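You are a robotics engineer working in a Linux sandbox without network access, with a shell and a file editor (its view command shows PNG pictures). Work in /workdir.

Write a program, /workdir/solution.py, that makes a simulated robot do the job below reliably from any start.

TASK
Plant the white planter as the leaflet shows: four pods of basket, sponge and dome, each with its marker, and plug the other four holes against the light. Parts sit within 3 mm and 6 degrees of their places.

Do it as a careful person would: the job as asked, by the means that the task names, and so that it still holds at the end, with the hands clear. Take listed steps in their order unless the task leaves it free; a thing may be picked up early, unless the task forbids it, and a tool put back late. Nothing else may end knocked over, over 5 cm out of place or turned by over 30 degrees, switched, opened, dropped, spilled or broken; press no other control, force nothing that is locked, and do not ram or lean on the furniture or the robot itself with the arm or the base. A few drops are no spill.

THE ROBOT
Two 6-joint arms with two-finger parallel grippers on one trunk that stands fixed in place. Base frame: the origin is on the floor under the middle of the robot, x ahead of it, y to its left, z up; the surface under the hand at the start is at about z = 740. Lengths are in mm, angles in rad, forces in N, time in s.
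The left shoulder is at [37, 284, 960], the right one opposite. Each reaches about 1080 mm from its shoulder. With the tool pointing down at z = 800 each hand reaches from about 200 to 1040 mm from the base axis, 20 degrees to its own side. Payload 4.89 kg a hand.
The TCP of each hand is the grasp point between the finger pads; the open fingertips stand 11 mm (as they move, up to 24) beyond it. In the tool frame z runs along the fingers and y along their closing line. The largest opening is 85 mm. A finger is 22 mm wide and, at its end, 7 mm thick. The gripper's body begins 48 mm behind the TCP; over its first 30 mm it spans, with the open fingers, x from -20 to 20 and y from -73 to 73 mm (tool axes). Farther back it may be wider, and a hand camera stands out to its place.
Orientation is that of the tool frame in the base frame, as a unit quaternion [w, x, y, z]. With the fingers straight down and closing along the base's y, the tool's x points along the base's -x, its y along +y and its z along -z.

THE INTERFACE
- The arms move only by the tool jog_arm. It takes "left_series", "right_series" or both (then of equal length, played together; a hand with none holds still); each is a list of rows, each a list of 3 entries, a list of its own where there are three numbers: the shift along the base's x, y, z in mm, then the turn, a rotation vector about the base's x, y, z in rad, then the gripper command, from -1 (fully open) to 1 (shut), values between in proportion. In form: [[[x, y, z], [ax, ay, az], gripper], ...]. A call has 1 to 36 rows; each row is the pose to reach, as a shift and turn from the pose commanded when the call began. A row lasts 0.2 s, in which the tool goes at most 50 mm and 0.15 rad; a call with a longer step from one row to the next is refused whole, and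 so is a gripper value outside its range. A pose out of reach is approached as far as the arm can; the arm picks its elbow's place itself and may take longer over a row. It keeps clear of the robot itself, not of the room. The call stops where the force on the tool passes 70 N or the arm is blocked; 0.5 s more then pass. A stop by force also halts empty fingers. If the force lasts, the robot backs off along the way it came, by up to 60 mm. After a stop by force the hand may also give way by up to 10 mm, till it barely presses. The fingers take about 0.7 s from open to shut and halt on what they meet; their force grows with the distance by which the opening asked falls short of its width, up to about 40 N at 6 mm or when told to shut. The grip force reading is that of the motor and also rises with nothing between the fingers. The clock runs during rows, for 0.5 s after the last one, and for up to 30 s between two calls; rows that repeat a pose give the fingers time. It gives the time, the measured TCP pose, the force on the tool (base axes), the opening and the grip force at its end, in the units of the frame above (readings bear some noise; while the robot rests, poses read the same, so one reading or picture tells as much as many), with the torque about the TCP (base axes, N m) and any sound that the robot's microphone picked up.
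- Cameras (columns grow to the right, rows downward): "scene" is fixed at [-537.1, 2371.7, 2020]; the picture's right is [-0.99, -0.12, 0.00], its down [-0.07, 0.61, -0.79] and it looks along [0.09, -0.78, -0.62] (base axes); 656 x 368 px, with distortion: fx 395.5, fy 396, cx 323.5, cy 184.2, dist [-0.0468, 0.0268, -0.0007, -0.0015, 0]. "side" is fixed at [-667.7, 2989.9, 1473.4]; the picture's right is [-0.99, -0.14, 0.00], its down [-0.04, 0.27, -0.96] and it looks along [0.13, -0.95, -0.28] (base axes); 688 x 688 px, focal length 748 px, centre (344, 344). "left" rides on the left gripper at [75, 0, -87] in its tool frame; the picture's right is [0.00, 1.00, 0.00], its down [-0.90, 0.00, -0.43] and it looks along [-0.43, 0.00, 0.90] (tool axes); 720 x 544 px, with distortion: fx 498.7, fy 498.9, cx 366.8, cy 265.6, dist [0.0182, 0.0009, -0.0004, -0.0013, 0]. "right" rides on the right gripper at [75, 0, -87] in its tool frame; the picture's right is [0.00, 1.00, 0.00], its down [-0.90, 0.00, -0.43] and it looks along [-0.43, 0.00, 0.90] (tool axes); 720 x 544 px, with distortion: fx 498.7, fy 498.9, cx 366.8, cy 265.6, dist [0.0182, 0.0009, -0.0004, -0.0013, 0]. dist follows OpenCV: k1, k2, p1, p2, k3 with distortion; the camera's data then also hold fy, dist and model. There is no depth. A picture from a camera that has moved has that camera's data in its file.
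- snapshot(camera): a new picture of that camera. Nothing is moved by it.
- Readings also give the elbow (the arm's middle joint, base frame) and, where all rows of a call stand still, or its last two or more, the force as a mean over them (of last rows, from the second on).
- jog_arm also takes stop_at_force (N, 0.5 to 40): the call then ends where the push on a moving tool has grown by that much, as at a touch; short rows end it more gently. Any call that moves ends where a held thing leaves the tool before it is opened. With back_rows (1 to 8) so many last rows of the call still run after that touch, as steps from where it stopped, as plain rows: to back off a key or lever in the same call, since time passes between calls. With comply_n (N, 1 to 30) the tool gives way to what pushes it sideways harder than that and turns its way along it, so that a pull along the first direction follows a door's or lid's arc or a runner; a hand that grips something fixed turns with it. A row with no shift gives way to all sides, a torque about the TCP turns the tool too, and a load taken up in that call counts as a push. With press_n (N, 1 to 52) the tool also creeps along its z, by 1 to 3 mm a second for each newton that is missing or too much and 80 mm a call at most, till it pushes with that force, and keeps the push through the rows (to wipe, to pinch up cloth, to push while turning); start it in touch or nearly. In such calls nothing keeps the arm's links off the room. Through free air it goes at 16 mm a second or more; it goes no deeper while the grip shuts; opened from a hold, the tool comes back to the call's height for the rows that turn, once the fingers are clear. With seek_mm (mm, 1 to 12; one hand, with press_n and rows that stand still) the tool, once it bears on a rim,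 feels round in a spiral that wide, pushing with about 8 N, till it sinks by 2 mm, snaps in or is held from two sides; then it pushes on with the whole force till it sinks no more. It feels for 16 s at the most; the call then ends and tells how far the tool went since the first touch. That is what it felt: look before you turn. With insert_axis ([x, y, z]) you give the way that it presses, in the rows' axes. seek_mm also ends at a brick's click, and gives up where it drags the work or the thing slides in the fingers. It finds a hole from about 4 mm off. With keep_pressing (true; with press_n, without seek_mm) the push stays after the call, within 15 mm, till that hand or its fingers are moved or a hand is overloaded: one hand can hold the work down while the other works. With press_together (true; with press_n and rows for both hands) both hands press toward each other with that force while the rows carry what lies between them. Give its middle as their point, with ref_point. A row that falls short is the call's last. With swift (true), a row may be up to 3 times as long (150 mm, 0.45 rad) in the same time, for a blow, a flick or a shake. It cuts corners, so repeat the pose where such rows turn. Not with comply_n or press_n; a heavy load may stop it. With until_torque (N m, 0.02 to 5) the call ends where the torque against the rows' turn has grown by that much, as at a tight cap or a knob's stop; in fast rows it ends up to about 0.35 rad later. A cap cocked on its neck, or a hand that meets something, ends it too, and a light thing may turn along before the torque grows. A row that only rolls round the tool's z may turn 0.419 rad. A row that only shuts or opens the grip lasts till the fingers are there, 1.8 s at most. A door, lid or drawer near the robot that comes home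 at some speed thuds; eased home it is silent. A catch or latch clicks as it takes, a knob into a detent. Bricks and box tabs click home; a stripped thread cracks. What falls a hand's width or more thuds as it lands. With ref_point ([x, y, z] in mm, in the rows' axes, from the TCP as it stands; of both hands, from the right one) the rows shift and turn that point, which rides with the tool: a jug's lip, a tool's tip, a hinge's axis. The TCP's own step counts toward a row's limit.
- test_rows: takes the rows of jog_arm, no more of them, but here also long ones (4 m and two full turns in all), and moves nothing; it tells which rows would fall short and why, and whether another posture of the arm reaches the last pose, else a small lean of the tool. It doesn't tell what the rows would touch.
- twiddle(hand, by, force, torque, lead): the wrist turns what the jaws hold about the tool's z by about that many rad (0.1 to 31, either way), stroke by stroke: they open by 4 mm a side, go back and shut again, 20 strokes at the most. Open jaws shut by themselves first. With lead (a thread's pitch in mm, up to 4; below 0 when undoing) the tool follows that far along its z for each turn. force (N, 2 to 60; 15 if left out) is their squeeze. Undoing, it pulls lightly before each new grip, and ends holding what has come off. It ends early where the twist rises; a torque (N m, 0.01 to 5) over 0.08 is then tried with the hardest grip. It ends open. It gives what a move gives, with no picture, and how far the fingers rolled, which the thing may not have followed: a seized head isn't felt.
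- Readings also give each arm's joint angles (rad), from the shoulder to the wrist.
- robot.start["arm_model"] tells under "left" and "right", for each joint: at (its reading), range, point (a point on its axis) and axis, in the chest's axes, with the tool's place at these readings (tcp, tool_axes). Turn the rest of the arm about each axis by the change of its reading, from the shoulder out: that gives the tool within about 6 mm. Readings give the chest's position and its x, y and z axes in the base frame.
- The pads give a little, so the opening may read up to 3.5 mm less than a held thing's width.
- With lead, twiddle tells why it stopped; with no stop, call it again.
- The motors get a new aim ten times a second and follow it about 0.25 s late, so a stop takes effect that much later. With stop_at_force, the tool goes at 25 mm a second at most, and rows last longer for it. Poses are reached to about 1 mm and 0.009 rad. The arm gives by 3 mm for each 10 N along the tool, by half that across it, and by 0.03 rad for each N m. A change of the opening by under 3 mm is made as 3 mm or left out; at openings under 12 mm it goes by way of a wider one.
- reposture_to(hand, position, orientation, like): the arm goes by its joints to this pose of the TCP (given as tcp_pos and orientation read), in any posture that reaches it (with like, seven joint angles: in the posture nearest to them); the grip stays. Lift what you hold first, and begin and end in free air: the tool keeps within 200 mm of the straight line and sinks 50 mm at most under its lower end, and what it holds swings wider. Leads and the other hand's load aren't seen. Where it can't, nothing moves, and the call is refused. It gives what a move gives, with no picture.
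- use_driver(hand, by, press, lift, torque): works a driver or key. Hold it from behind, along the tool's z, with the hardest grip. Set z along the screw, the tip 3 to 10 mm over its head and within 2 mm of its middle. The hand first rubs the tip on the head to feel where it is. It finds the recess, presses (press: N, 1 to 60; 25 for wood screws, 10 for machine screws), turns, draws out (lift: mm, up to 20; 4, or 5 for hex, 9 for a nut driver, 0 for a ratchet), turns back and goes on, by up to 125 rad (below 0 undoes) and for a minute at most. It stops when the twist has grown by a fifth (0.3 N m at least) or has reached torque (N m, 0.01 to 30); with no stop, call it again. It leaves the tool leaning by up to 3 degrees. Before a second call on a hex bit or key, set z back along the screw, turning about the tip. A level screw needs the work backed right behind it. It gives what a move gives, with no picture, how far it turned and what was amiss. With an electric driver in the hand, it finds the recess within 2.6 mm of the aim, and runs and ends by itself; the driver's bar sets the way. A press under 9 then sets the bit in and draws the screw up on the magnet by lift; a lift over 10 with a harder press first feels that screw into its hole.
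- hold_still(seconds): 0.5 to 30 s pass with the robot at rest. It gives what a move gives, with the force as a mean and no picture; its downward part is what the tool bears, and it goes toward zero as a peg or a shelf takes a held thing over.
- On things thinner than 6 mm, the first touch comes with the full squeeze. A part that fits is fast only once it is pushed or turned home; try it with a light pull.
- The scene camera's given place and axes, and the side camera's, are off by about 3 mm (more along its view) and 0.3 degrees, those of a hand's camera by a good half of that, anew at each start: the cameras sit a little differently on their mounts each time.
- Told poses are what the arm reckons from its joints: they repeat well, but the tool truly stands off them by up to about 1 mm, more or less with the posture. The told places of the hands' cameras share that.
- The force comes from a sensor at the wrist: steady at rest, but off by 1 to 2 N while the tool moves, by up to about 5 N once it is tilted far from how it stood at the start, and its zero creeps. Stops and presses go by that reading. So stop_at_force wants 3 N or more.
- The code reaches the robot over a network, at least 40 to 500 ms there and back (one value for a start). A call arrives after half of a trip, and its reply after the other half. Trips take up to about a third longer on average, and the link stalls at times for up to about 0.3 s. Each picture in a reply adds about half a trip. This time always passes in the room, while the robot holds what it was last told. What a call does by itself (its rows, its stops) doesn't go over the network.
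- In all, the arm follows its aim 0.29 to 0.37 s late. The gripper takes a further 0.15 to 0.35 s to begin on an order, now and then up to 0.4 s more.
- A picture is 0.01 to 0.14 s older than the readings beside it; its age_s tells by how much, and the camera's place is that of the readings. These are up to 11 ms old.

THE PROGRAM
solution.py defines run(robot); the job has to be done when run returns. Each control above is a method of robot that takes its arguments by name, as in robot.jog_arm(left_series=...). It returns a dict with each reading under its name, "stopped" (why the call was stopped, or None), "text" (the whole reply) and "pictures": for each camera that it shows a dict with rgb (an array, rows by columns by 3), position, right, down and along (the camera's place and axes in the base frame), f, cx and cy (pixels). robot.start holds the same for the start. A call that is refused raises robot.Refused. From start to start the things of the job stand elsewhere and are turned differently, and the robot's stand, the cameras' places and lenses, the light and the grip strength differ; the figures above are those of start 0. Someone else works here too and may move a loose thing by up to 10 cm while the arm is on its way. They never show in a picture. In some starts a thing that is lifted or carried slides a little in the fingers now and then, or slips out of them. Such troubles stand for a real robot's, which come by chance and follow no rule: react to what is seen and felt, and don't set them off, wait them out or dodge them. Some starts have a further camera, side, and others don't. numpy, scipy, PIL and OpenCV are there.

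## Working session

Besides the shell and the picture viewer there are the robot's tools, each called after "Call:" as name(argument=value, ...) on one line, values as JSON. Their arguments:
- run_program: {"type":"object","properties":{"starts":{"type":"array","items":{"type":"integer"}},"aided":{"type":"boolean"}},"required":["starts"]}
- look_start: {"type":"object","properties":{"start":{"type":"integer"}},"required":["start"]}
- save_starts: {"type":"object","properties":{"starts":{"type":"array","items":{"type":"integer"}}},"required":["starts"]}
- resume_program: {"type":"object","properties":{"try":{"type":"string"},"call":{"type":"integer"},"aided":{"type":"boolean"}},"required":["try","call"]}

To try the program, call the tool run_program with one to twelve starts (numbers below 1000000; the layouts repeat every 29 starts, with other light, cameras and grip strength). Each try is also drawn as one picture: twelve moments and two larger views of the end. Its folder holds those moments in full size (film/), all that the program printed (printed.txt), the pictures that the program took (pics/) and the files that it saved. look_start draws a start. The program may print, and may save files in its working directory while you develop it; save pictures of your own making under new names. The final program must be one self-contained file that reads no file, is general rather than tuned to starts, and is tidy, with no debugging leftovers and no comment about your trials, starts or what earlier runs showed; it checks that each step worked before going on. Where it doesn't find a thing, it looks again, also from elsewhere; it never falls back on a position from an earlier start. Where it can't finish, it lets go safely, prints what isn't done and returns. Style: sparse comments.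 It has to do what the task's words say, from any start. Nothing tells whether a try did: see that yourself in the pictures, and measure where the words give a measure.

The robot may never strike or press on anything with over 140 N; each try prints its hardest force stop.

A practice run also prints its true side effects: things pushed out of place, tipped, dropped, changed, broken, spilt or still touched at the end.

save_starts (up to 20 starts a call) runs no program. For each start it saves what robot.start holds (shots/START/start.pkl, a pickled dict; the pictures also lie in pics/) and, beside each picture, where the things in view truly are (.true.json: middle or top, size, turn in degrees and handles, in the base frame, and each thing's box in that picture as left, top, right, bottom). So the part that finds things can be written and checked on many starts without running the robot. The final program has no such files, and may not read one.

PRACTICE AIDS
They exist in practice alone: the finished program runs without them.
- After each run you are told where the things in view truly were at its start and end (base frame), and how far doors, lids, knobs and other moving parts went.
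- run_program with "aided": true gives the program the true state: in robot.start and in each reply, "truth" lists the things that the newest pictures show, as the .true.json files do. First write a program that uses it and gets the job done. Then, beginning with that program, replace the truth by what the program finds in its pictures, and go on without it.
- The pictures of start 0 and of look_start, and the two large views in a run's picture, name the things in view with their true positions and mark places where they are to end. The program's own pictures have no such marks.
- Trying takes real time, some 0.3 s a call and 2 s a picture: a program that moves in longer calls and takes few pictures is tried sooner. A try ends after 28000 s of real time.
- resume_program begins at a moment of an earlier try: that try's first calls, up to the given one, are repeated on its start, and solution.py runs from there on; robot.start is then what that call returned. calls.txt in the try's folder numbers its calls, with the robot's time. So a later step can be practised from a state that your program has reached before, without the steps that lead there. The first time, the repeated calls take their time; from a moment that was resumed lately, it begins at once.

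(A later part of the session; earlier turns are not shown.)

```bash
cd /workdir; cat src/f_room.py src/g_plan.py
```

```text
# ---------------------------------------------------------------- the room as the robot knows it

def block_distance(local, block):
    """The signed distance from a block's sides, for points in the frame of its fixture."""
    return corner_distance(abs(local[..., 0] - block.u) - block.half_u + block.corner,
                           abs(local[..., 1]) - block.half_v + block.corner) - block.corner


class Room:
    """Where the table, the planter, the boards, the leaflet and the parts are."""

    def __init__(self, views, planter):
        self.planter, self.table = planter, find_table(views)
        self.loose, self.set, self.decoys, self.boards = [], set(), [], {}
        behind = (GROUND[..., 0] > planter[0] + 120) & (GROUND[..., 0] < self.table[:, 0].max())
        self.leaflet = find_leaflet(views, [view.outline(self.planter_corners()) for view in views],
                                    behind & (abs(GROUND[..., 1] - planter[1]) < 250))
        for side in (1, -1):
            self.find_board(views, side)

    def find_board(self, views, side):
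        blocks = BASKET_BOARD if side > 0 else DOME_BOARD
        pose, contrast = find_board(views, [self.cover(view) for view in views], blocks,
                                    (GROUND[..., 1] - self.planter[1]) * side > 120)
        if contrast > 0.35 or side not in self.boards:
            self.boards[side] = blocks, pose

    def align_marker_rack(self):
        """The markers that stand in the rack show its place better than its own ends do."""
        blocks, pose = self.boards[-1]
        slots = placed(grid([75], [-108, -36, 36, 108], 0), pose)[:, :2]
        offsets = [min(part.p[:2] - slots, key=norm) for part in self.loose if part.kind.hue and part.tilt < 5]
        offsets = [offset for offset in offsets if norm(offset) < 30]
        if len(offsets) > 1:
            self.boards[-1] = blocks, pose + np.r_[np.median(offsets, axis=0), 0]

    def deck_middle(self):
        return np.array([*self.planter[:2], DECK])

    def refit_planter(self, views, reaches, doubt):
        """Corrects the planter's pose; gives how many of its edges fit."""
        covered = [view.outlines(self.parts() + ([view.arm.carried(*view.tool)] if view.arm.held else []), grow=5)
                   for view in views]
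        pose, count = fit_planter(views, self.planter, reaches, covered=covered, doubt=doubt)
        if count >= 20:
            self.planter = pose
        return count

    def on_deck(self, part):
        return bool(self.level(part.p) == DECK and part.p[2] > DECK - 30)

    def seated(self, kind, site):
        """The part as it stands when it is in its place."""
        p = placed((SLOTS if kind.hue else HOLES)[[site]], self.planter)[0]
        floor = DECK + 2.5 * (kind in (SPONGE, DOME))
        return Part(kind, [p[0], p[1], kind.seat], turn(Z, self.planter[2]), floor - kind.seat)

    def site_of(self, part, sites):
        """The one of the sites in which the part already sits as it should, or None."""
        for site in sites:
            seated = self.seated(part.kind, site)
            askew = angle(part.R[:, 0], seated.R[:, 0]) if part.kind.plate else 0
            if norm(part.p - seated.p) < 2.8 and part.tilt < 5 and min(askew, 180 - askew) < 4:
                return site
        return None

    def in_place(self, views, kind, site):
        """Whether the views show such a part in the site."""
        part = self.seated(kind, site)
        mouth = np.array([*part.p[:2], DECK + 2.5])
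        if kind is SPONGE:
            self._dbg = round(peat_tint(views, mouth), 2)
            return peat_tint(views, mouth) > 0.2 and self.in_place(views, BASKET, site)
        others = [other for other in self.parts() if norm((other.p - part.p)[:2]) > 5]
        foot = mouth + 23.5 * RING if kind is DOME else mouth + 10 * RING if kind.hue else None
        share = edge_share(views, part, others, 1.5 if foot is None else 2.4, foot)
        self._dbg = round(share, 2)
        return share > (0.78 if kind is DOME else 0.68)

    def parts(self, but=None):
        in_place = [self.seated(KINDS[name], site) for name, site in sorted(self.set) if name != SPONGE.name]
        return [part for part in self.loose if part is not but] + in_place

    def planter_corners(self):
        return placed(np.vstack([rounded_box(158.5, 76, 32, z, 12)[0] for z in (TABLE, RIM)]), self.planter)

    def leaflet_corners(self):
        ends = [-LEAFLET_HALF_WIDTH, LEAFLET_HALF_WIDTH]
        return placed(np.vstack([leaflet_face(ends, TABLE), leaflet_face(ends, LEAFLET_TOP),
                                 grid(ends, [LEAFLET_HALF_DEPTH], TABLE)]), self.leaflet)

    def cover(self, view):
        """The pixels that show the planter, the leaflet or what lies beyond the table."""
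        return (view.outline(self.planter_corners(), grow=3) | view.outline(self.leaflet_corners(), grow=6)
                | ~view.outline(self.table))

    def evidence(self, view, kind, others=(), high=False):
        """How much each pixel speaks for such a part, NaN where that can't be told; high: above the deck."""
        image, hidden, taken = against_wood(view, kind), self.cover(view), view.outlines(others, grow=2)
        if high:
            bare = view.outline(placed(rounded_box(152, 69.5, 28, DECK, 12)[0], self.planter)) & ~taken
            for centres, radius in ((HOLES, HOLE_RADIUS + 1), (SLOTS, RING_RADIUS + 1.5)):
                for centre in centres:
                    bare &= ~view.outline(placed(centre + radius * RING, self.planter))
            image, hidden = np.where(bare, against_deck(view, kind, bare & ~view.hidden), image), hidden & ~bare
        return view.seen(image, hidden | taken)

    def blocks(self):
        return [([PLANTER], self.planter)] + list(self.boards.values())

    def level(self, points, margin=0.0):
        """The height of what lies under these points, the fixtures grown by the margin."""
        level = np.full(np.shape(points)[:-1], TABLE)
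        for blocks, pose in self.blocks():
            local = within(points, pose)
            for block in blocks:
                level = np.where(block_distance(local, block) < margin, np.maximum(level, block.top), level)
        return level

    def unsupported(self, part):
        """By how much the part would hover over, or be sunk into, what it stands on."""
        points = part.points()
        return max(-(points[:, 2] - self.level(points, -4)).min(), (points[:, 2] - self.level(points, 4)).min(), 0)

    def leaflet_distance(self, points):
        u, v, z = np.moveaxis(within(points, self.leaflet), -1, 0)
        face = ((z - TABLE) * LEAFLET_SLOPE - LEAFLET_HALF_DEPTH - v) / np.hypot(1, LEAFLET_SLOPE)
        return corner_distance(abs(u) - LEAFLET_HALF_WIDTH, np.maximum(face, z - LEAFLET_TOP)) - 8

    def planter_distance(self, points):
        side, z = block_distance(within(points, self.planter), PLANTER), points[..., 2]
        return np.minimum(corner_distance(side, z - DECK), corner_distance(abs(side + 2) - 2, z - RIM))

    def distance(self, points, parts):
        """How far the points are from everything that the arm must not touch."""
        x, y, z = np.moveaxis(points, -1, 0)
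        gaps = [z - TABLE, y - self.table[:, 1].min() - 10, corner_distance(np.hypot(x, y) - 130, z - 1100),
                self.leaflet_distance(points), self.planter_distance(points)]
        for blocks, pose in self.boards.values():
            local = within(points, pose)
            gaps += [corner_distance(block_distance(local, block) - 1.5, z - block.top) for block in blocks]
        return np.minimum(np.min(gaps, axis=0), parts_distance(points, parts, 110))

    def standing(self, kind, spot):
        """The ways in which a part could stand upright at the spot: on a surface or sunk in a rack."""
        for level in {float(self.level(spot, margin)) for margin in (-6, 6)}:
            in_rack = BOARD < level < DECK
            if kind.hue and level > BOARD:
                yield from (Part(kind, [*spot[:2], level + 15], turn(Z, yaw), -15) for yaw in (-90, -45, 0, 45))
            elif not kind.hue:
                yield Part(kind, [*spot[:2], level + kind.half], np.eye(3))
                if in_rack and kind in (BASKET, SPONGE):
                    yield Part(kind, [*spot[:2], BOARD + kind.half], np.eye(3), level - BOARD - kind.half)
        for site in range(len(HOLES) * (kind is not SPONGE)):
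            if norm((self.seated(kind, site).p - spot)[:2]) < 10:
                yield self.seated(kind, site)

    def lying(self, kind, spot):
        """The ways in which a marker could lie flat across the spot."""
        model, levels = Part(kind, spot, np.eye(3)), {float(self.level(spot, margin)) for margin in (-6, 6)}
        for level, azimuth, along in itertools.product(levels, range(0, 360, 12), (-30, -10, 10, 30)):
            axis = leaning(azimuth, 94)
            yield model.moved(np.r_[(spot - along * axis)[:2], level + 4.8], pointing(axis, heading(azimuth + 90)))

    def fit_part(self, views, images, kind, spot, tries=6):
        """The resting pose near the spot that fits the pictures best; upright unless they speak against it."""
        guesses = list(poses_to_try(kind, spot))
        coarse = [Patch(view, image, guesses[0], 64) for view, image in zip(views, images)]
        guesses.sort(key=lambda guess: unexplained(coarse, guess))
        distinct = []
        for guess in guesses:
            if len(distinct) < tries and all(angle(guess.axis, other.axis) > 40 for other in distinct):
                distinct.append(guess)
        flat = sorted(self.lying(kind, spot), key=lambda guess: unexplained(coarse, guess))[:4] if kind.hue else []

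        def cost(part, patches):
            area = sum(patch.draw(part).sum() * patch.mm ** 2 for patch in patches)
            doubt = 0.025 + 0.015 * max(self.unsupported(part) - 2, 0) if part.tilt > 0.01 else 0
            doubt += 0.06 * (0.01 < part.tilt < 12) - 0.06 * (abs(part.tilt - 94) < 0.01)
            return unexplained(patches, part) + doubt * area

        def improved(part, patches, blurs, resting):
            slides = np.eye(6)[[0, 1, 5] if kind.hue else [0, 1]] * [1, 1, 1, 1, 1, 0.15 if part.tilt < 45 else 0.03]
            return fit_outline(patches, part, slides if resting else free_moves(part), blurs)

        fits = []
        for resting, group in ((True, list(self.standing(kind, spot)) + flat), (False, distinct + flat[:1])):
            group = [improved(guess, coarse, (3, 3, 2, 2, 1.5, 1.5), resting) for guess in group]
            fits += [(fit, resting) for fit in sorted(group, key=lambda fit: cost(fit, coarse))[:2]]
        centre = min((fit for fit, _ in fits), key=lambda fit: cost(fit, coarse))
        fine = [Patch(view, image, centre, 128) for view, image in zip(views, images)]
        part = min((improved(fit, fine, (1.2, 0.8, 0.8), resting) for fit, resting in fits),
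                   key=lambda fit: cost(fit, fine))
        part.misfit = misfit(fine, part)
        hovering = (part.points()[:, 2] - self.level(part.points())).min()
        if abs(hovering) < 2 and part.cut == -99:
            part.p[2] -= hovering
        if kind.hue and part.R[1, 0] > 0:
            part.R = part.R @ turn(Z, 180)
        return fin_direction(views, part) if kind is PLUG else part

    def rim_guesses(self, rims, spots, axes, count):
        """The most promising poses, unlike each other, among those with these middles and axes."""
        guesses = np.column_stack([np.repeat(spots, len(axes), axis=0), np.tile(20 * axes, (len(spots), 1))])
        radii, heights = np.vstack(rims.kind.profile).T
        upward = guesses[:, 5:] / 20
        lowest = guesses[:, 2] + (heights * upward - radii * np.sqrt(1 - upward ** 2)).min(axis=1)
        sunk = 9 * (self.level(guesses[:, :3]) == DECK)
        guesses = guesses[(lowest > self.level(guesses[:, :3], -18) - 3 - sunk)
                          & (lowest < self.level(guesses[:, :3], 18) + 6)]
        scores = np.concatenate([rims.score(some, 2.2) for some in np.array_split(guesses, len(guesses) // 4000 + 1)])
        guesses = guesses[np.argsort(-scores)]
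        for _ in range(count):
            if len(guesses):
                yield Part(rims.kind, guesses[0, :3], pointing(guesses[0, 3:] / 20))
                guesses = guesses[np.linalg.norm(guesses - guesses[0], axis=1) > 8]

    def fit_rims(self, rims, patches, guesses):
        """The outline of a dome or a plug is nearly round and leaves its axis in doubt; its rims settle that."""
        def cost(fit):
            score = rims.score(np.r_[fit.p, 20 * fit.axis][None])[0]
            fit.misfit = misfit(patches, fit) if patches else 0.9 - score
            return 2 * fit.misfit - score + 0.03 * max(self.unsupported(fit) - 1.5 - 8 * self.on_deck(fit), 0)
        return min((rims.refined(guess) for guess in guesses), key=cost)

    def fit_closely(self, views, images, part):
        """The pose of a part that the views show from near by."""
        kind, unseen = part.kind, part.kind is PLUG and self.on_deck(part)
        if not unseen:
            part = self.fit_part(views, images, kind, part.p)
        if kind not in (DOME, PLUG):
            return part
        rims = Rims(views, kind)
        patches = [] if unseen else [Patch(view, image, part, 128) for view, image in zip(views, images)]
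        spots = part.p + np.vstack([np.zeros(3), 2 * sphere(8), 4 * sphere(20)])
        best = self.fit_rims(rims, patches, [part, *self.rim_guesses(rims, spots, sphere(900), 20)])
        return part if patches and part.tilt < 0.01 and best.tilt < 4.5 and norm(best.p - part.p) < 3 else best

    def find_plug_on_deck(self, views):
        """A plug is of the deck's colour; only its rim gives it away."""
        rims = Rims(views, PLUG)
        spots = np.vstack([grid(np.arange(-148, 149, 3.5), np.arange(-66, 67, 3.5), DECK + z) for z in (5, 9, 13)])
        spots = placed(spots, self.planter)
        spots = spots[parts_distance(spots, self.parts(), 30) > 9]
        axes = np.vstack([Z, sphere(120)[1:24]])
        plug = self.fit_rims(rims, [], self.rim_guesses(rims, spots, axes, 16))
        if plug.misfit < 0.45 and not self.refuted(plug):
            self.loose.append(plug)

    def refuted(self, part):
        """Whether close looks have twice shown that what seemed such a part here is none."""
        return sum(decoy.kind is part.kind and norm(decoy.p - part.p) < 25 for decoy in self.decoys) > 1

    def missing(self):
        return [kind for kind in KINDS.values() if len(self.loose_of(kind)) < self.left_of(kind)]

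    def find_parts(self, views, kinds, high=False):
        """Adds the loose parts of these kinds that the views show on the table or, if high, on the deck."""
        floor = DECK if high else TABLE
        if high and PLUG in kinds:
            self.find_plug_on_deck(views)
        for look in (*MARKERS, *[BASKET] * high, DOME, SPONGE):
< truncated lines 263-273 >
...e
                kind = family[0] if len(family) == 1 else kind_by_brightness(views, images, spot)
                part = self.fit_part(views, images, kind, spot, tries=4)
                if (kind in kinds and part.misfit < 0.6 and parts_distance(part.p, self.parts(), 60) > 4
                        and (part.cut > -99 or self.unsupported(part) < 9) and not self.refuted(part)):
                    self.loose.append(part)
        for kind in kinds:
            for surplus in sorted(self.loose_of(kind), key=lambda part: part.misfit)[self.left_of(kind):]:
                self.loose.remove(surplus)

    def loose_of(self, kind):
        return [part for part in self.loose if part.kind is kind]

    def left_of(self, kind):
        """How many parts of this kind are not yet in place."""
        return (1 if kind.hue else 4) - sum(name == kind.name for name, _ in self.set)
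# ---------------------------------------------------------------- ways, viewpoints and grasps

JOINT_RADII = [66, 66, 72, 60, 78]
MAX_TOOL_TILT = 63.0


def hand_spheres(opening):
    """The gripper and its camera as spheres (x, y, z, radius) in the tool's frame."""
    inner, tip, link = opening / 2, finger_reach(opening), min(73, opening / 2 + 45)
    widths = (-11, -5.5, 0, 5.5, 11)
    half = [(x, y, tip - back, 0) for x in widths for y in (inner, inner + 7) for back in (0, 7, 16, 26, 36)]
    half += [(x, inner + 14.5, tip - back, 0) for x in widths for back in (7, 18, 30)]
    half += [(0, inner + 13, tip - 44, 15), (0, inner + 20, tip - 58, 19), (0, link - 19, -58, 24), (0, 22, -68, 24)]
    middle = [(0, 0, -104, 44), (0, 0, -140, 44), (0, 0, -180, 50), (52, 0, -97, 34), (76, 0, -95, 34)]
    return np.vstack([half, np.multiply(half, [1, -1, 1, 1]), middle])


def clearance(room, arm, poses, opening, parts, held=None):
    """For each pose, the least distance of the arm, and of what it holds, from everything else."""
    hand = hand_spheres(opening)
    if held is not None:
        hand = np.vstack([hand, np.pad(held.points()[::2], ((0, 0), (0, 1)))])
    points = np.array([np.vstack([p + hand[:, :3] @ R.T, arm.posture(p, R).joints]) for p, R in poses])
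    off = points - arm.rest * [1, -1, 1]
    other_arm = corner_distance(np.hypot(off[..., 0], off[..., 1]) - 95, -25 - off[..., 2])
    return (np.minimum(room.distance(points, parts), other_arm) - np.r_[hand[:, 3], JOINT_RADII]).min(axis=1)


def route(room, arm, p, R):
    """Poses that lead there, straight or over the top of things; None if there is no such way."""
    parts, start, goal = room.parts(), (arm.p, arm.R), (p, R)
    step = 45 if arm.held is None else 32

    def gaps(poses):
        return clearance(room, arm, poses, arm.opening, parts, arm.held)

    def fine(a, b, need):
        poses = arm.way(*a, *b, step=18)
        return all(arm.reaches(*pose) for pose in poses[1:]) and (gaps(poses) >= need(np.array([q for q, _ in poses]))).all()

    first, last = gaps([start, goal])
    if fine(start, goal, lambda q: np.minimum(24, np.minimum(first + 0.2 * np.linalg.norm(q - arm.p, axis=1),
                                                             last + 0.2 * np.linalg.norm(q - p, axis=1)) - 2)):
        return arm.way(*start, *goal, step)
    for back, height in itertools.product((0, 70, 150), (830, 870, 910, 950, 1000, 1060, 1130)):
        up, over = (((q - back * unit((q - arm.base) * [1, 1, 0])) * [1, 1, 0] + max(q[2], height) * Z, axes)
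                    for q, axes in (start, goal))
        if (min(gaps([up, over])) >= 22 and fine(start, up, lambda q: min(first, 10) - 3)
                and fine(over, goal, lambda q: min(last, 10) - 3) and fine(up, over, lambda q: 20)):
            legs = [arm.way(*a, *b, size) for a, b, size in ((start, up, 30), (up, over, step), (over, goal, 28))
                    if norm(a[0] - b[0]) + 100 * norm(a[1] - b[1]) > 0.5]
            return [pose for leg in legs for pose in leg + leg[-1:]][:-1]
    return None


def sight_gap(room, eye, target, parts):
    """How far the line of sight through the target, down to the table, keeps from what would hide or back it."""
    level = DECK if target[2] > DECK - 30 and room.level(target) == DECK else TABLE
    end = eye + (target - eye) * (eye[2] - level) / max(eye[2] - target[2], 1)
    line = np.linspace(eye, end, 40)
    gap = np.minimum(room.leaflet_distance(line), parts_distance(line, parts, 70)).min()
    if level == TABLE:
        edge = min((end - room.table.min(axis=0))[:2].min(), (room.table.max(axis=0) - end)[:2].min())
        gap = min(gap, room.planter_distance(line).min(), edge)
    return gap


def viewpoints(room, arm, target, tilt, distance, azimuth=None, earlier=(), parts=None):
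    """Tool poses for a look at the target, the best first: as near the wishes as may be, unlike earlier views."""
    now, options = arm.posture(arm.p, arm.R).twist, []
    for turned, lean, scale in itertools.product(range(0, 360, 20), (1, 0.7, 0.4, 0), (1, 1.3, 1.7)):
        toward = leaning(turned, tilt * lean)
        p, R = arm.viewpoint(target, toward, distance * scale, turned - 180, above=7)
        if arm.reaches(p, R):
            twist = arm.posture(p, R).twist
            cost = 3 * (1 - lean) + 2.5 * (scale - 1) + abs(twist - now) / 200 + (twist / 130) ** 2
            cost += sum(max(0, 1.3 * tilt - angle(toward, view.at - target)) / (0.3 * tilt) for view in earlier)
            if azimuth is not None:
                cost += angle(heading(turned), heading(azimuth)) / 15
            if parts is not None:
                cost += np.clip(28 - sight_gap(room, target + toward * distance * scale, target, parts), 0, 45) / 9
            options.append((cost, p, R))
    for _, p, R in sorted(options, key=lambda option: option[0]):
        if clearance(room, arm, [(p, R)], arm.opening, room.parts())[0] > 26:
            yield p, R


# piece: the one that is gripped; height: where on the axis; depth: how far the fingertips should reach past that;
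# asks: the openings that are asked in turn until the grip bites; fits: whether the part can be set in its place so.
# The thin dome may crack when the fingers close on it, so they are set to its width and pushed down over it.
Grip = namedtuple("Grip", "piece height width depth asks flat fits")
GRIPS = {"basket": [Grip(1, 22.75, 41.5, 9, [36], False, True), Grip(0, -14, 23, 8, [19], False, False)],
         "sponge": [Grip(0, 14, 23.5, 9, [20], False, True), Grip(0, -10, 19, 8, [15.5], False, False)],
         "dome": [Grip(2, 1.5, 32.65, 7, [], False, True), Grip(1, -9, 39, 7, [37.4, 44, 36.6, 44, 35.8], False, False)],
         "plug": [Grip(2, 6, 3, 4.9, [0], True, True), Grip(1, -2.5, 39.5, 6, [35], False, False)],
         "marker": [Grip(3, 34, 3, 9, [0], True, True), Grip(2, 8, 5, 4, [0], False, True)]}
MAX_DROP = {"basket": 17, "sponge": 30, "dome": 2, "plug": 2, "marker": 16}
Plan = namedtuple("Plan", "cost grip p R opening site")
Placing = namedtuple("Placing", "cost site p R")


def family(kind):
    return kind.name.split()[-1]


@functools.cache
def grasps(name):
    """The tool poses, in the part's frame, at which the pads meet nothing but the gripped piece."""
    pieces, found = pieces_of(KINDS[name], -99), []
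    for grip in GRIPS[family(KINDS[name])]:
        rest = np.vstack([np.zeros((0, 3))] + [piece for i, piece in enumerate(pieces) if i != grip.piece])
        tip = finger_reach(grip.width)
        for azimuth, lean in itertools.product((0, 180) if grip.flat else range(0, 360, 15), range(-180, 180, 10)):
            R = tool_axes(-leaning(azimuth, lean), heading(azimuth + 90))
            for aside, share in itertools.product((0, -5, 5, -8, 8), (1, 0.7, 0.45)):
                p = grip.height * Z - R @ [aside, 0, tip - share * grip.depth]
                x, y, z = ((rest - p) @ R).T
                if not ((abs(y) > grip.width / 2 - 0.5) & (abs(x) < 13) & (z < tip + 2) | (z < -44)).any():
                    cost = 2 * (1 - share) + (aside / 7) ** 2 + (0 if grip.fits else 1) + 2 * (grip.width == 5)
                    found.append((cost, grip, lean, p, R))
    return found


def in_hand(part, p, R):
    """The part in the frame of a tool at this pose."""
    return Part(part.kind, (part.p - p) @ R, R.T @ part.R)


def release_opening(grip):
    return max(grip.width + 9, 16)


def plan_placing(room, arm, held, grip, sites, parts):
    """The best tool pose for letting the held part go in one of the sites, or None."""
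    kind, options = held.kind, []
    hand = hand_spheres(release_opening(grip))
    lowest = ((hand[:, :3] - held.p) @ held.axis - hand[:, 3]).min()
    least = max(0, RIM + 1 - (kind.seat + lowest))
    drops = np.arange(least, MAX_DROP[family(kind)] + 0.1, 5 if kind.hue and not grip.flat else 99)
    if angle(held.axis, -Z) > MAX_TOOL_TILT:
        return None
    for site, yaw, drop in itertools.product(sites, (0, 180) if grip.flat else range(0, 360, 15), drops):
        seated = room.seated(kind, site)
        R = turn(Z, yaw) @ seated.R @ held.R.T
        p = seated.p + drop * Z - R @ held.p
        if arm.reaches(p, R) and arm.reaches(p + 70 * Z, R):
            cost = drop / (8 if kind.hue else 25) + (arm.posture(p, R).twist / 110) ** 2
            cost += 3 * (bool(kind.hue) and grip.flat and yaw == 180) + (R[:, 2] @ unit(arm.base - p) + 0.5) * 0.6
            options.append(Placing(cost, site, p, R))
    for option in sorted(options, key=lambda option: option.cost):
        p, R = option.p, option.R
        gaps = clearance(room, arm, [(p, R), (p + 30 * Z, R), (p - 45 * R[:, 2], R)], release_opening(grip), parts)
        if gaps[0] > 0.5 and min(gaps[1:]) > 9:
            return option
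    return None


def plan_grasp(room, arm, part, sites, tries):
    """The best way to take the part so that it can be set in a site or, failing that, laid down better."""
    parts, placings, best, options = room.parts(but=part), {}, None, []
    whim = np.random.default_rng(tries).normal(size=3) * min(tries, 3) / 2
    if not part.kind.plate and part.tilt > 1:
        part = part.moved(part.p, pointing(part.axis, Z))
    for cost, grip, lean, p, R in grasps(part.kind.name):
        p, R = part.p + part.R @ p, part.R @ R
        tilt = np.degrees(np.arccos(np.clip(-R[2, 2], -1, 1)))
        if tilt < (MAX_TOOL_TILT - 8 if grip.asks else 23):
            direct = grip.fits and abs(lean) < MAX_TOOL_TILT
            cost += (tilt / (45 if grip.asks else 20)) ** 2 + 3 * R[2, 1] ** 2 + ((lean / 45) ** 2 if direct else 9 + abs(lean) / 30)
            options.append((cost + 0.25 * (1 + R[0, 0]) + whim @ (R[:, 0] + R[:, 2]), grip, lean, p, R, direct))
    for cost, grip, lean, p, R, direct in sorted(options, key=lambda option: option[0]):
        if best and cost > best.cost - 0.2:
            break
        back = p - 40 * R[:, 2]
        if not (arm.reaches(p, R) and arm.reaches(back, R) and arm.reaches(p + 55 * Z, R)):
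            continue
        cost += 0.3 * (arm.posture(p, R).twist / 110) ** 2
        site = None
        if direct:
            held = in_hand(part, p, R)
            key = (grip.height, lean, round(held.p[0]), round(held.p[2]), grip.flat and held.R[0, 0] > 0)
            if key not in placings:
                placings[key] = plan_placing(room, arm, held, grip, sites, parts)
            cost, site = (cost + placings[key].cost, placings[key].site) if placings[key] else (cost + 9, None)
        openings = ((0, max(grip.width + 15, 24)), (0.8, max(grip.width + 9, 14))) if grip.asks else ((0, grip.width),)
        for extra, opening in openings:
            if best and cost + extra > best.cost:
                break
            lower = finger_reach(grip.width) - finger_reach(opening)
            gaps = clearance(room, arm, [(p + (lower - d) * R[:, 2], R) for d in (0, 8, 20, 40)], opening, parts)
            total = cost + extra + max(0, 5 - gaps.min()) ** 2 / 5
            if gaps.min() > 0.2 and gaps[-1] > 5 and (best is None or total < best.cost):
                touch = 1.5 * (grip.width == 5 and gaps[0] < 2)
                best = Plan(total, grip, p - touch * Z, R, opening, site)
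    return best


def inspection_poses(room, arm, then, R):
    """Tool places, the best first, at which the camera sees the held part against bare wood."""
    parts, options = room.parts(), []
    for dx, dy, z in itertools.product(range(-160, 161, 40), range(-160, 161, 40), (TABLE + 105, TABLE + 165)):
        p = np.array([arm.p[0] + dx, arm.p[1] + dy, z - (R @ arm.held.p)[2]])
        part = arm.carried(p, R)
        if arm.reaches(p, R) and room.level(part.p) < DECK:
            gap = sight_gap(room, p + R @ CAMERA_AT, part.p, parts)
            options.append(((norm(p - arm.p) + norm(then - p)) / 150 + max(0, 55 - gap) / 14, p))
    for _, p in sorted(options, key=lambda option: option[0]):
        if clearance(room, arm, [(p, R)], arm.opening, parts, arm.held)[0] > 24:
            yield p, R


def resting_poses(room, arm, attempt):
    """Tool poses, the best first, for laying the held part in the open, upright or so that it is easier to take."""
    parts, kind = room.parts(), arm.held.kind
    near, wall, _ = room.table.min(axis=0)
    spots = grid(np.arange(near + 70, room.planter[0] + 130, 25), arm.sign * np.arange(0, 520, 25), 0)
    spots = spots[spots[:, 1] > wall + 190]
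    spots[:, 2] = room.level(spots)
    space = np.minimum(parts_distance(spots + 15 * Z, parts, 110), room.leaflet_distance(spots + 60 * Z) / 1.5)
    space = np.minimum(space, room.planter_distance(spots + 60 * Z) / 1.5)
    spot_costs = np.where((room.level(spots, 32) == room.level(spots, -32)) & (space > 40) & (spots[:, 2] <= BOARD),
                          np.linalg.norm(spots - arm.p, axis=1) / 300 + (110 - np.minimum(space, 110)) / 30, np.inf)
    options = []
    for pitch, yaw in itertools.product(np.arange(-60, 61, 4), range(-120, 121, 30)):
        R = turn(Z, yaw) @ turn(Y, pitch) @ upright_tool()
        part = arm.carried(np.zeros(3), R)
        if part.tilt < 3 and not kind.hue:
            cost = 0
        else:
            cost = 3 + (part.tilt / 20 if kind in (DOME, PLUG) else abs(part.tilt - 82) / 8)
            cost += angle(part.axis * [1, 1, 0], heading(arm.sign * (95, 50, -70)[attempt % 3])) / 35
        hand = hand_spheres(arm.opening)
        lowest = min(part.points()[:, 2].min() - 0.8, (hand[:, :3] @ R[2] - hand[:, 3]).min() - 2.5)
        if part.points()[:, 2].min() - lowest < 12:
            cost += (part.points()[:, 2].min() - lowest) / 5 + (yaw / 150) ** 2
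            options += [(cost + spot_costs[i], spots[i] - [part.p[0], part.p[1], lowest], R)
                        for i in np.argsort(spot_costs)[:40]]
    for cost, p, R in sorted(options, key=lambda option: option[0]):
        if np.isfinite(cost) and arm.reaches(p, R) and arm.reaches(p + 50 * Z, R):
            gaps = clearance(room, arm, [(p, R), (p + 20 * Z, R)], arm.opening + 14, parts)
            if gaps[0] > 1 and gaps[1] > 12:
                yield p, R
```

```bash
cd /workdir; sed -n 255,290p src/f_room.py; cat src/z_dev.py; cat dev/e_chaos.py; cat dev/replay.py; cat build.sh dev/x.sh
```

```text
        return [kind for kind in KINDS.values() if len(self.loose_of(kind)) < self.left_of(kind)]

    def find_parts(self, views, kinds, high=False):
        """Adds the loose parts of these kinds that the views show on the table or, if high, on the deck."""
        floor = DECK if high else TABLE
        if high and PLUG in kinds:
            self.find_plug_on_deck(views)
        for look in (*MARKERS, *[BASKET] * high, DOME, SPONGE):
            family = [look] if high or look is not DOME else [BASKET, DOME, PLUG]
            if not any(kind in kinds for kind in family):
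                continue
            images = [self.evidence(view, look, self.parts(), high) for view in views]
            if look.hue:
                spots = spots_of(views, [thickened(image, 9) for image in images], floor + np.r_[3, 20:90:15], 5)
            else:
                spots = spots_of(views, images, floor + np.r_[6:60:10], 7)
            for spot in spots[:6 * len(family)]:
                if parts_distance(spot, self.parts(), 60) < 6 or high and self.level(spot) < DECK:
                    continue
                kind = family[0] if len(family) == 1 else kind_by_brightness(views, images, spot)
                part = self.fit_part(views, images, kind, spot, tries=4)
                if (kind in kinds and part.misfit < 0.6 and parts_distance(part.p, self.parts(), 60) > 4
                        and (part.cut > -99 or self.unsupported(part) < 9) and not self.refuted(part)):
                    self.loose.append(part)
        for kind in kinds:
            for surplus in sorted(self.loose_of(kind), key=lambda part: part.misfit)[self.left_of(kind):]:
                self.loose.remove(surplus)

    def loose_of(self, kind):
        return [part for part in self.loose if part.kind is kind]

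    def left_of(self, kind):
        """How many parts of this kind are not yet in place."""
        return (1 if kind.hue else 4) - sum(name == kind.name for name, _ in self.set)
# ======== DEV HOOKS (not in the final program)
import pickle as _pk, time as _tm, traceback as _tb, sys as _sys
_LOG=[]; _T0=_tm.time(); _STATE={'n':0,'truth':None,'t':0,'job':None}; _STATES={}; _OUT=[]
def _plain(q): return q and (q.kind.name,q.p.copy(),q.R.copy(),q.cut)
def _state():
    j=_STATE['job']; r=j and j.room
    if not r: return None
    fr=_sys._getframe(2); names=[]
    while fr: names.append(fr.f_code.co_name); fr=fr.f_back
    return dict(planter=r.planter.copy(),table=r.table,leaflet=r.leaflet,boards={k:v[1].copy() for k,v in r.boards.items()},set=set(r.set),loose=[_plain(q) for q in r.loose],colours=dict(j.colours),stack=names,
        arms={a.name:(a.mount_error.copy(),a.wood,_plain(a.held),a.asked) for a in(j.left,j.right)})
class _Rec:
    def __init__(s,r): s.r=r; s.start=r.start; s.Refused=r.Refused; _LOG.append(('start',None,s.slim(r.start)))
    def slim(s,o):
        o=dict(o); o['pictures']={k:{a:b for a,b in v.items() if a!='rgb'} for k,v in (o.get('pictures') or {}).items()}; return o
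    def __getattr__(s,n):
        f=getattr(s.r,n)
        def g(**k):
            o=f(**k); _STATE['n']+=1; _STATE['t']=o.get('time',_STATE['t']); _LOG.append((n,k,s.slim(o)))
            if n=='snapshot': _STATES[_STATE['n']]=_state()
            if o.get('truth'): _STATE['truth']=o['truth']
            if o.get('stopped'): _p('   stopped:',o['stopped'][:70])
            if 'heard' in o['text']: _p('   heard:',o['text'].partition('heard:')[2].partition('\n')[0])
            return o
        return g
def _p(*a): _OUT.append('[%d %.0f] '%(_STATE['n'],_STATE['t'])+' '.join(map(str,a)))
_print=print
def print(*a): _p('>>',*a); (str(a[0]).startswith('Trying') and len(_OUT) and sum('>> Trying' in l for l in _OUT)>8) or _print(_STATE['n'],*[str(x)[:110] for x in a])
def _d(q): return '%s %s t%.0f az%.0f m%.2f%s'%(q.kind.name[:6],q.p.round(1).tolist(),q.tilt,np.degrees(np.arctan2(q.axis[1],q.axis[0])),q.misfit,' sunk' if q.cut>-99 else '')
def _true(q):
    T=_STATE['truth']
    if not T: return None
    T=T['things'] if isinstance(T,dict) else T
    c=[t for t in T if q.kind.name.split()[0] in t['name'] and 'board' not in t['name'] and norm(q.p-t['centre'])<45]
    return min(c,key=lambda t:norm(q.p-t['centre'])) if c else None
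def _tr(q):
    t=_true(q); return ' | true d%s t%d y%d'%((q.p-t['centre']).round(1).tolist(),t['tilt'],t['yaw']) if t else ''
def _wrap(o,n,after):
    f=getattr(o,n,None) if not isinstance(o,dict) else o.get(n)
    if f is None: return
    def g(*a,**k):
        t=_tm.time(); r=f(*a,**k)
        try: after(r,_tm.time()-t,*a,**k)
        except Exception: _p(_tb.format_exc())
        return r
    if isinstance(o,dict): o[n]=g
    else: setattr(o,n,g)
_G=globals()
_wrap(Job,'__init__',lambda r,t,j,*a:_STATE.update(job=j))
_wrap(Job,'examine',lambda r,t,*a,**k:_p('examine',_d(r),_tr(r)))
def _loose(j): return ' '.join('%s(%d,%d t%d m%.2f)'%(q.kind.name[:4],q.p[0],q.p[1],q.tilt,q.misfit) for q in j.room.loose)
_wrap(Job,'scan',lambda r,t,j,*a:_p('scan',j.arm.name,j.room.boards[j.arm.sign][1].round(),_loose(j)))
_wrap(Job,'look_around',lambda r,t,j,spot,*a,**k:_p('look_around',j.arm.name,np.round(spot),'%.0fs'%t,_loose(j)))
_wrap(Job,'calibrate',lambda r,t,j:_p('calibrate',j.room.planter.round(1),j.arm.mount_error[:3].round(1),j.colours.values()))
_wrap(_G,'plan_grasp',lambda r,t,room,arm,part,*a:_p('plan',r and 'c%.1f w%s open%d tool tilt %.0f lean %.0f twist %.0f site %s'%(r.cost,r.grip.width,r.opening,angle(r.R[:,2],-Z),angle(r.R[:,2],-part.axis),arm.posture(r.p,r.R).twist,r.site),'%.1fs'%t))
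_wrap(Job,'take',lambda r,t,j,part,plan:_p('took ask%.1f w%.1f f%.1f'%(j.arm.asked,j.arm.opening,j.arm.squeeze),j.arm.held.p.round(1)))
def _inh(arm,view):
    q=arm.carried(*view.tool); t=_true(q)
    return '| true-prior(tool) %s t%d/%.0f'%(((t['centre']-q.p)@view.tool[1]).round(1).tolist(),t['tilt'],q.tilt) if t else ''
_wrap(Job,'measure_held',lambda r,t,j,view,*a:_p('held',(r.p-j.arm.held.p).round(1),'rot%.1f'%(angle(r.axis,j.arm.held.axis)),_inh(j.arm,view)))
_wrap(_G,'fit_planter',lambda r,t,views,pose,*a,**k:k.get('doubt') and _p('deck',(r[0]-pose).round(2),r[1]))
_wrap(Room,'in_place',lambda r,t,room,views,kind,site:_p('in_place',kind.name,site,r,getattr(room,'_dbg',''),_tr(room.seated(kind,site))))
_f=Job.let_go
def _lg(j,opening):
    arm=j.arm
    if arm.held is not None: _p('release',_d(arm.carried(arm.at,arm.axes)),'F',arm.force.round(1).tolist(),'w%.1f'%arm.opening)
    _f(j,opening)
Job.let_go=_lg
_run=run
def run(robot):
    try: _run(_Rec(robot))
    except Exception: _print(_tb.format_exc()[-700:]); _p(_tb.format_exc())
    finally:
        _p('end real %.0fs cpu %.0fs'%(_tm.time()-_T0,_tm.process_time()))
        if type(robot).__name__!='Replay':
            _pk.dump(_LOG,open('log.pkl','wb')); _pk.dump(_STATES,open('states.pkl','wb')); open('dev.txt','w').write('\n'.join(_OUT)+'\n')
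_CH={'mode':None,'seen':{},'rng':None}
def _arm_drop(r,t,j,part,plan):
    if _CH['rng'] is None: _CH['rng']=np.random.default_rng(int(abs(j.room.planter[0]*1000))%99991)
    f=family(part.kind); n=_CH['seen'].get(f,0); g=_CH['rng']; _CH['mode']=None
    if n<_MAXN.get(f,0) and g.random()<_P:
        _CH['mode']='deck' if g.random()<_DECK else 'table'; _CH['fam']=f
_wrap(Job,'take',_arm_drop)
_ga=_Rec.__getattr__
def _ga2(s,n):
    g=_ga(s,n)
    if n!='jog_arm': return g
    def h(**k):
        j=_STATE['job']; arm=j and j.arm
        if not(_CH['mode'] and arm.held is not None and len(k)==1): return g(**k)
        key=list(k)[0]; rows=k[key]; rng=_CH['rng']
        P=np.array([arm.carried(arm.p+r[0],Rotation.from_rotvec(r[1]).as_matrix()@arm.R).p for r in rows])
        over=j.room.level(P,-5)==DECK
        ok=np.flatnonzero(over if _CH['mode']=='deck' else ~over)
        if len(rows)<4 or not len(ok) or (_CH['mode']=='table' and rng.random()<.4): return g(**k)
        i=max(int(rng.choice(ok))-1,0); _CH['mode']=None; _CH['seen'][_CH['fam']]=_CH['seen'].get(_CH['fam'],0)+1
        wide=float(np.clip(1-(arm.opening+14)/42.5,-1,1)); last=min(i+2,len(rows)-1)
        new=[list(r) for r in rows[:last+1]]+[list(rows[last])]*3
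        new=[[r[0],r[1],wide if m>=i else r[2]] for m,r in enumerate(new)][:36]
        _p('CHAOS drop',arm.held.kind.name,P[last].round())
        g(**{key:new}); o=g(**{key:[[[0,0,0],[0,0,0],rows[0][2]]]*2}); o=dict(o); o['stopped']='the held thing left the tool'; return o
    return h
_Rec.__getattr__=_ga2
_P=.6; _DECK=.55; _MAXN=dict(basket=2,sponge=2,dome=2,plug=2,marker=2)
import sys,glob,pickle,json,numpy as np,cv2
sys.path.insert(0,'/workdir/dev')
import lib
from lib import *
class Run:
    def __init__(s,name):
        s.dir=glob.glob('/workdir/runs/%s*'%name)[0]; s.L=pickle.load(open(s.dir+'/log.pkl','rb'))
        F=sorted([x for x in glob.glob(s.dir+'/pics/*.png') if not x.split('/')[-1].startswith('000')],key=lambda x:int(x.split('/')[-1].split('_')[0]))
        s.N=dict(zip([i for i,l in enumerate(s.L) if l[0]=='snapshot'],F))
    def reply(s,i):
        o=dict(s.L[i][2])
        if i in s.N:
            cam=s.L[i][1]['camera']; o['pictures']={cam:dict(o['pictures'][cam],rgb=cv2.imread(s.N[i])[:,:,::-1].copy())}
        return o
    def truth(s,i):
        while not s.L[i][2].get('truth'): i-=1
        return s.L[i][2]['truth']
    def state(s,i):
        "job state saved by the dev hooks at or before call i"
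        S=pickle.load(open(s.dir+'/states.pkl','rb')); return S[max(k for k in S if k<=i)]
class Done(BaseException): pass
class Replay:
    Refused=RuntimeError
    def __init__(s,run,until=10**9): s.run=run; s.start=run.L[0][2]; s.i=0; s.until=until
    def next(s,n,k):
        s.i+=1
        if s.i>s.until or s.i>=len(s.run.L) or s.run.L[s.i][0]!=n: raise Done
        return s.run.reply(s.i)
    def jog_arm(s,**k): return s.next('jog_arm',k)
    def snapshot(s,**k): return s.next('snapshot',k)
def job_at(run,until):
    r=Replay(run,until); j=Job(r)
    try: j.plant()
    except Done: pass
    return j,r.i
def view_at(run,j,i):
    k=i
    cam=run.L[i][1]['camera']; arm=getattr(j,cam)
    while run.L[k][0]=='snapshot': k-=1
    arm.read(run.L[k][2]); r=Replay(run); r.i=i-1; arm.robot=r
    return arm.look()
def part_of(t): return t and Part(KINDS[t[0]],t[1],t[2],t[3])
def case(run,i):
    "job, arm and view as they were at snapshot i, built with the present code"
    if not hasattr(run,'S'): run.S=pickle.load(open(run.dir+'/states.pkl','rb'))
    s=run.S[i]; j=Job(Replay(run)); r=j.room=Room.__new__(Room)
    r.planter,r.table,r.leaflet,r.set=s['planter'],s['table'],s['leaflet'],set(s['set']); j.colours=s['colours']; r.decoys=[]
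    r.boards={k:(BASKET_BOARD if k>0 else DOME_BOARD,p) for k,p in s['boards'].items()}; r.loose=[part_of(t) for t in s['loose']]
    for a in(j.left,j.right):
        a.mount_error,a.wood,h,a.asked=s['arms'][a.name]; a.held=part_of(h)
    v=view_at(run,j,i); v.arm.p,v.arm.R=v.tool
    return j,v.arm,v
def snaps(run,inside):
    if not hasattr(run,'S'): run.S=pickle.load(open(run.dir+'/states.pkl','rb'))
    return [i for i,s in run.S.items() if s and inside in s['stack']]
def true_of(run,i,q):
    T=run.L[i][2].get('truth') or []; T=T['things'] if isinstance(T,dict) else T
    c=[t for t in T if q.kind.name.split()[0] in t['name'] and 'board' not in t['name'] and norm(q.p-t['centre'])<45]
    return min(c,key=lambda t:norm(q.p-t['centre'])) if c else None
#!/bin/bash
# build.sh [final]
cd /workdir
python - "$1" <<'PY'
import glob,sys
fs=sorted(glob.glob('src/[a-y]_*.py'))+([] if sys.argv[1]=='final' else ['src/z_dev.py'])
open('solution.py','w').write('\n\n\n'.join(open(f).read().strip('\n') for f in fs)+'\n')
PY
python -m py_compile solution.py && wc -l solution.py
#!/bin/bash
# x.sh exp.py : solution.py = src (with dev hooks) + experiment
cd /workdir; ./build.sh >/dev/null; echo >> solution.py; cat $1 >> solution.py; python -m py_compile solution.py
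```

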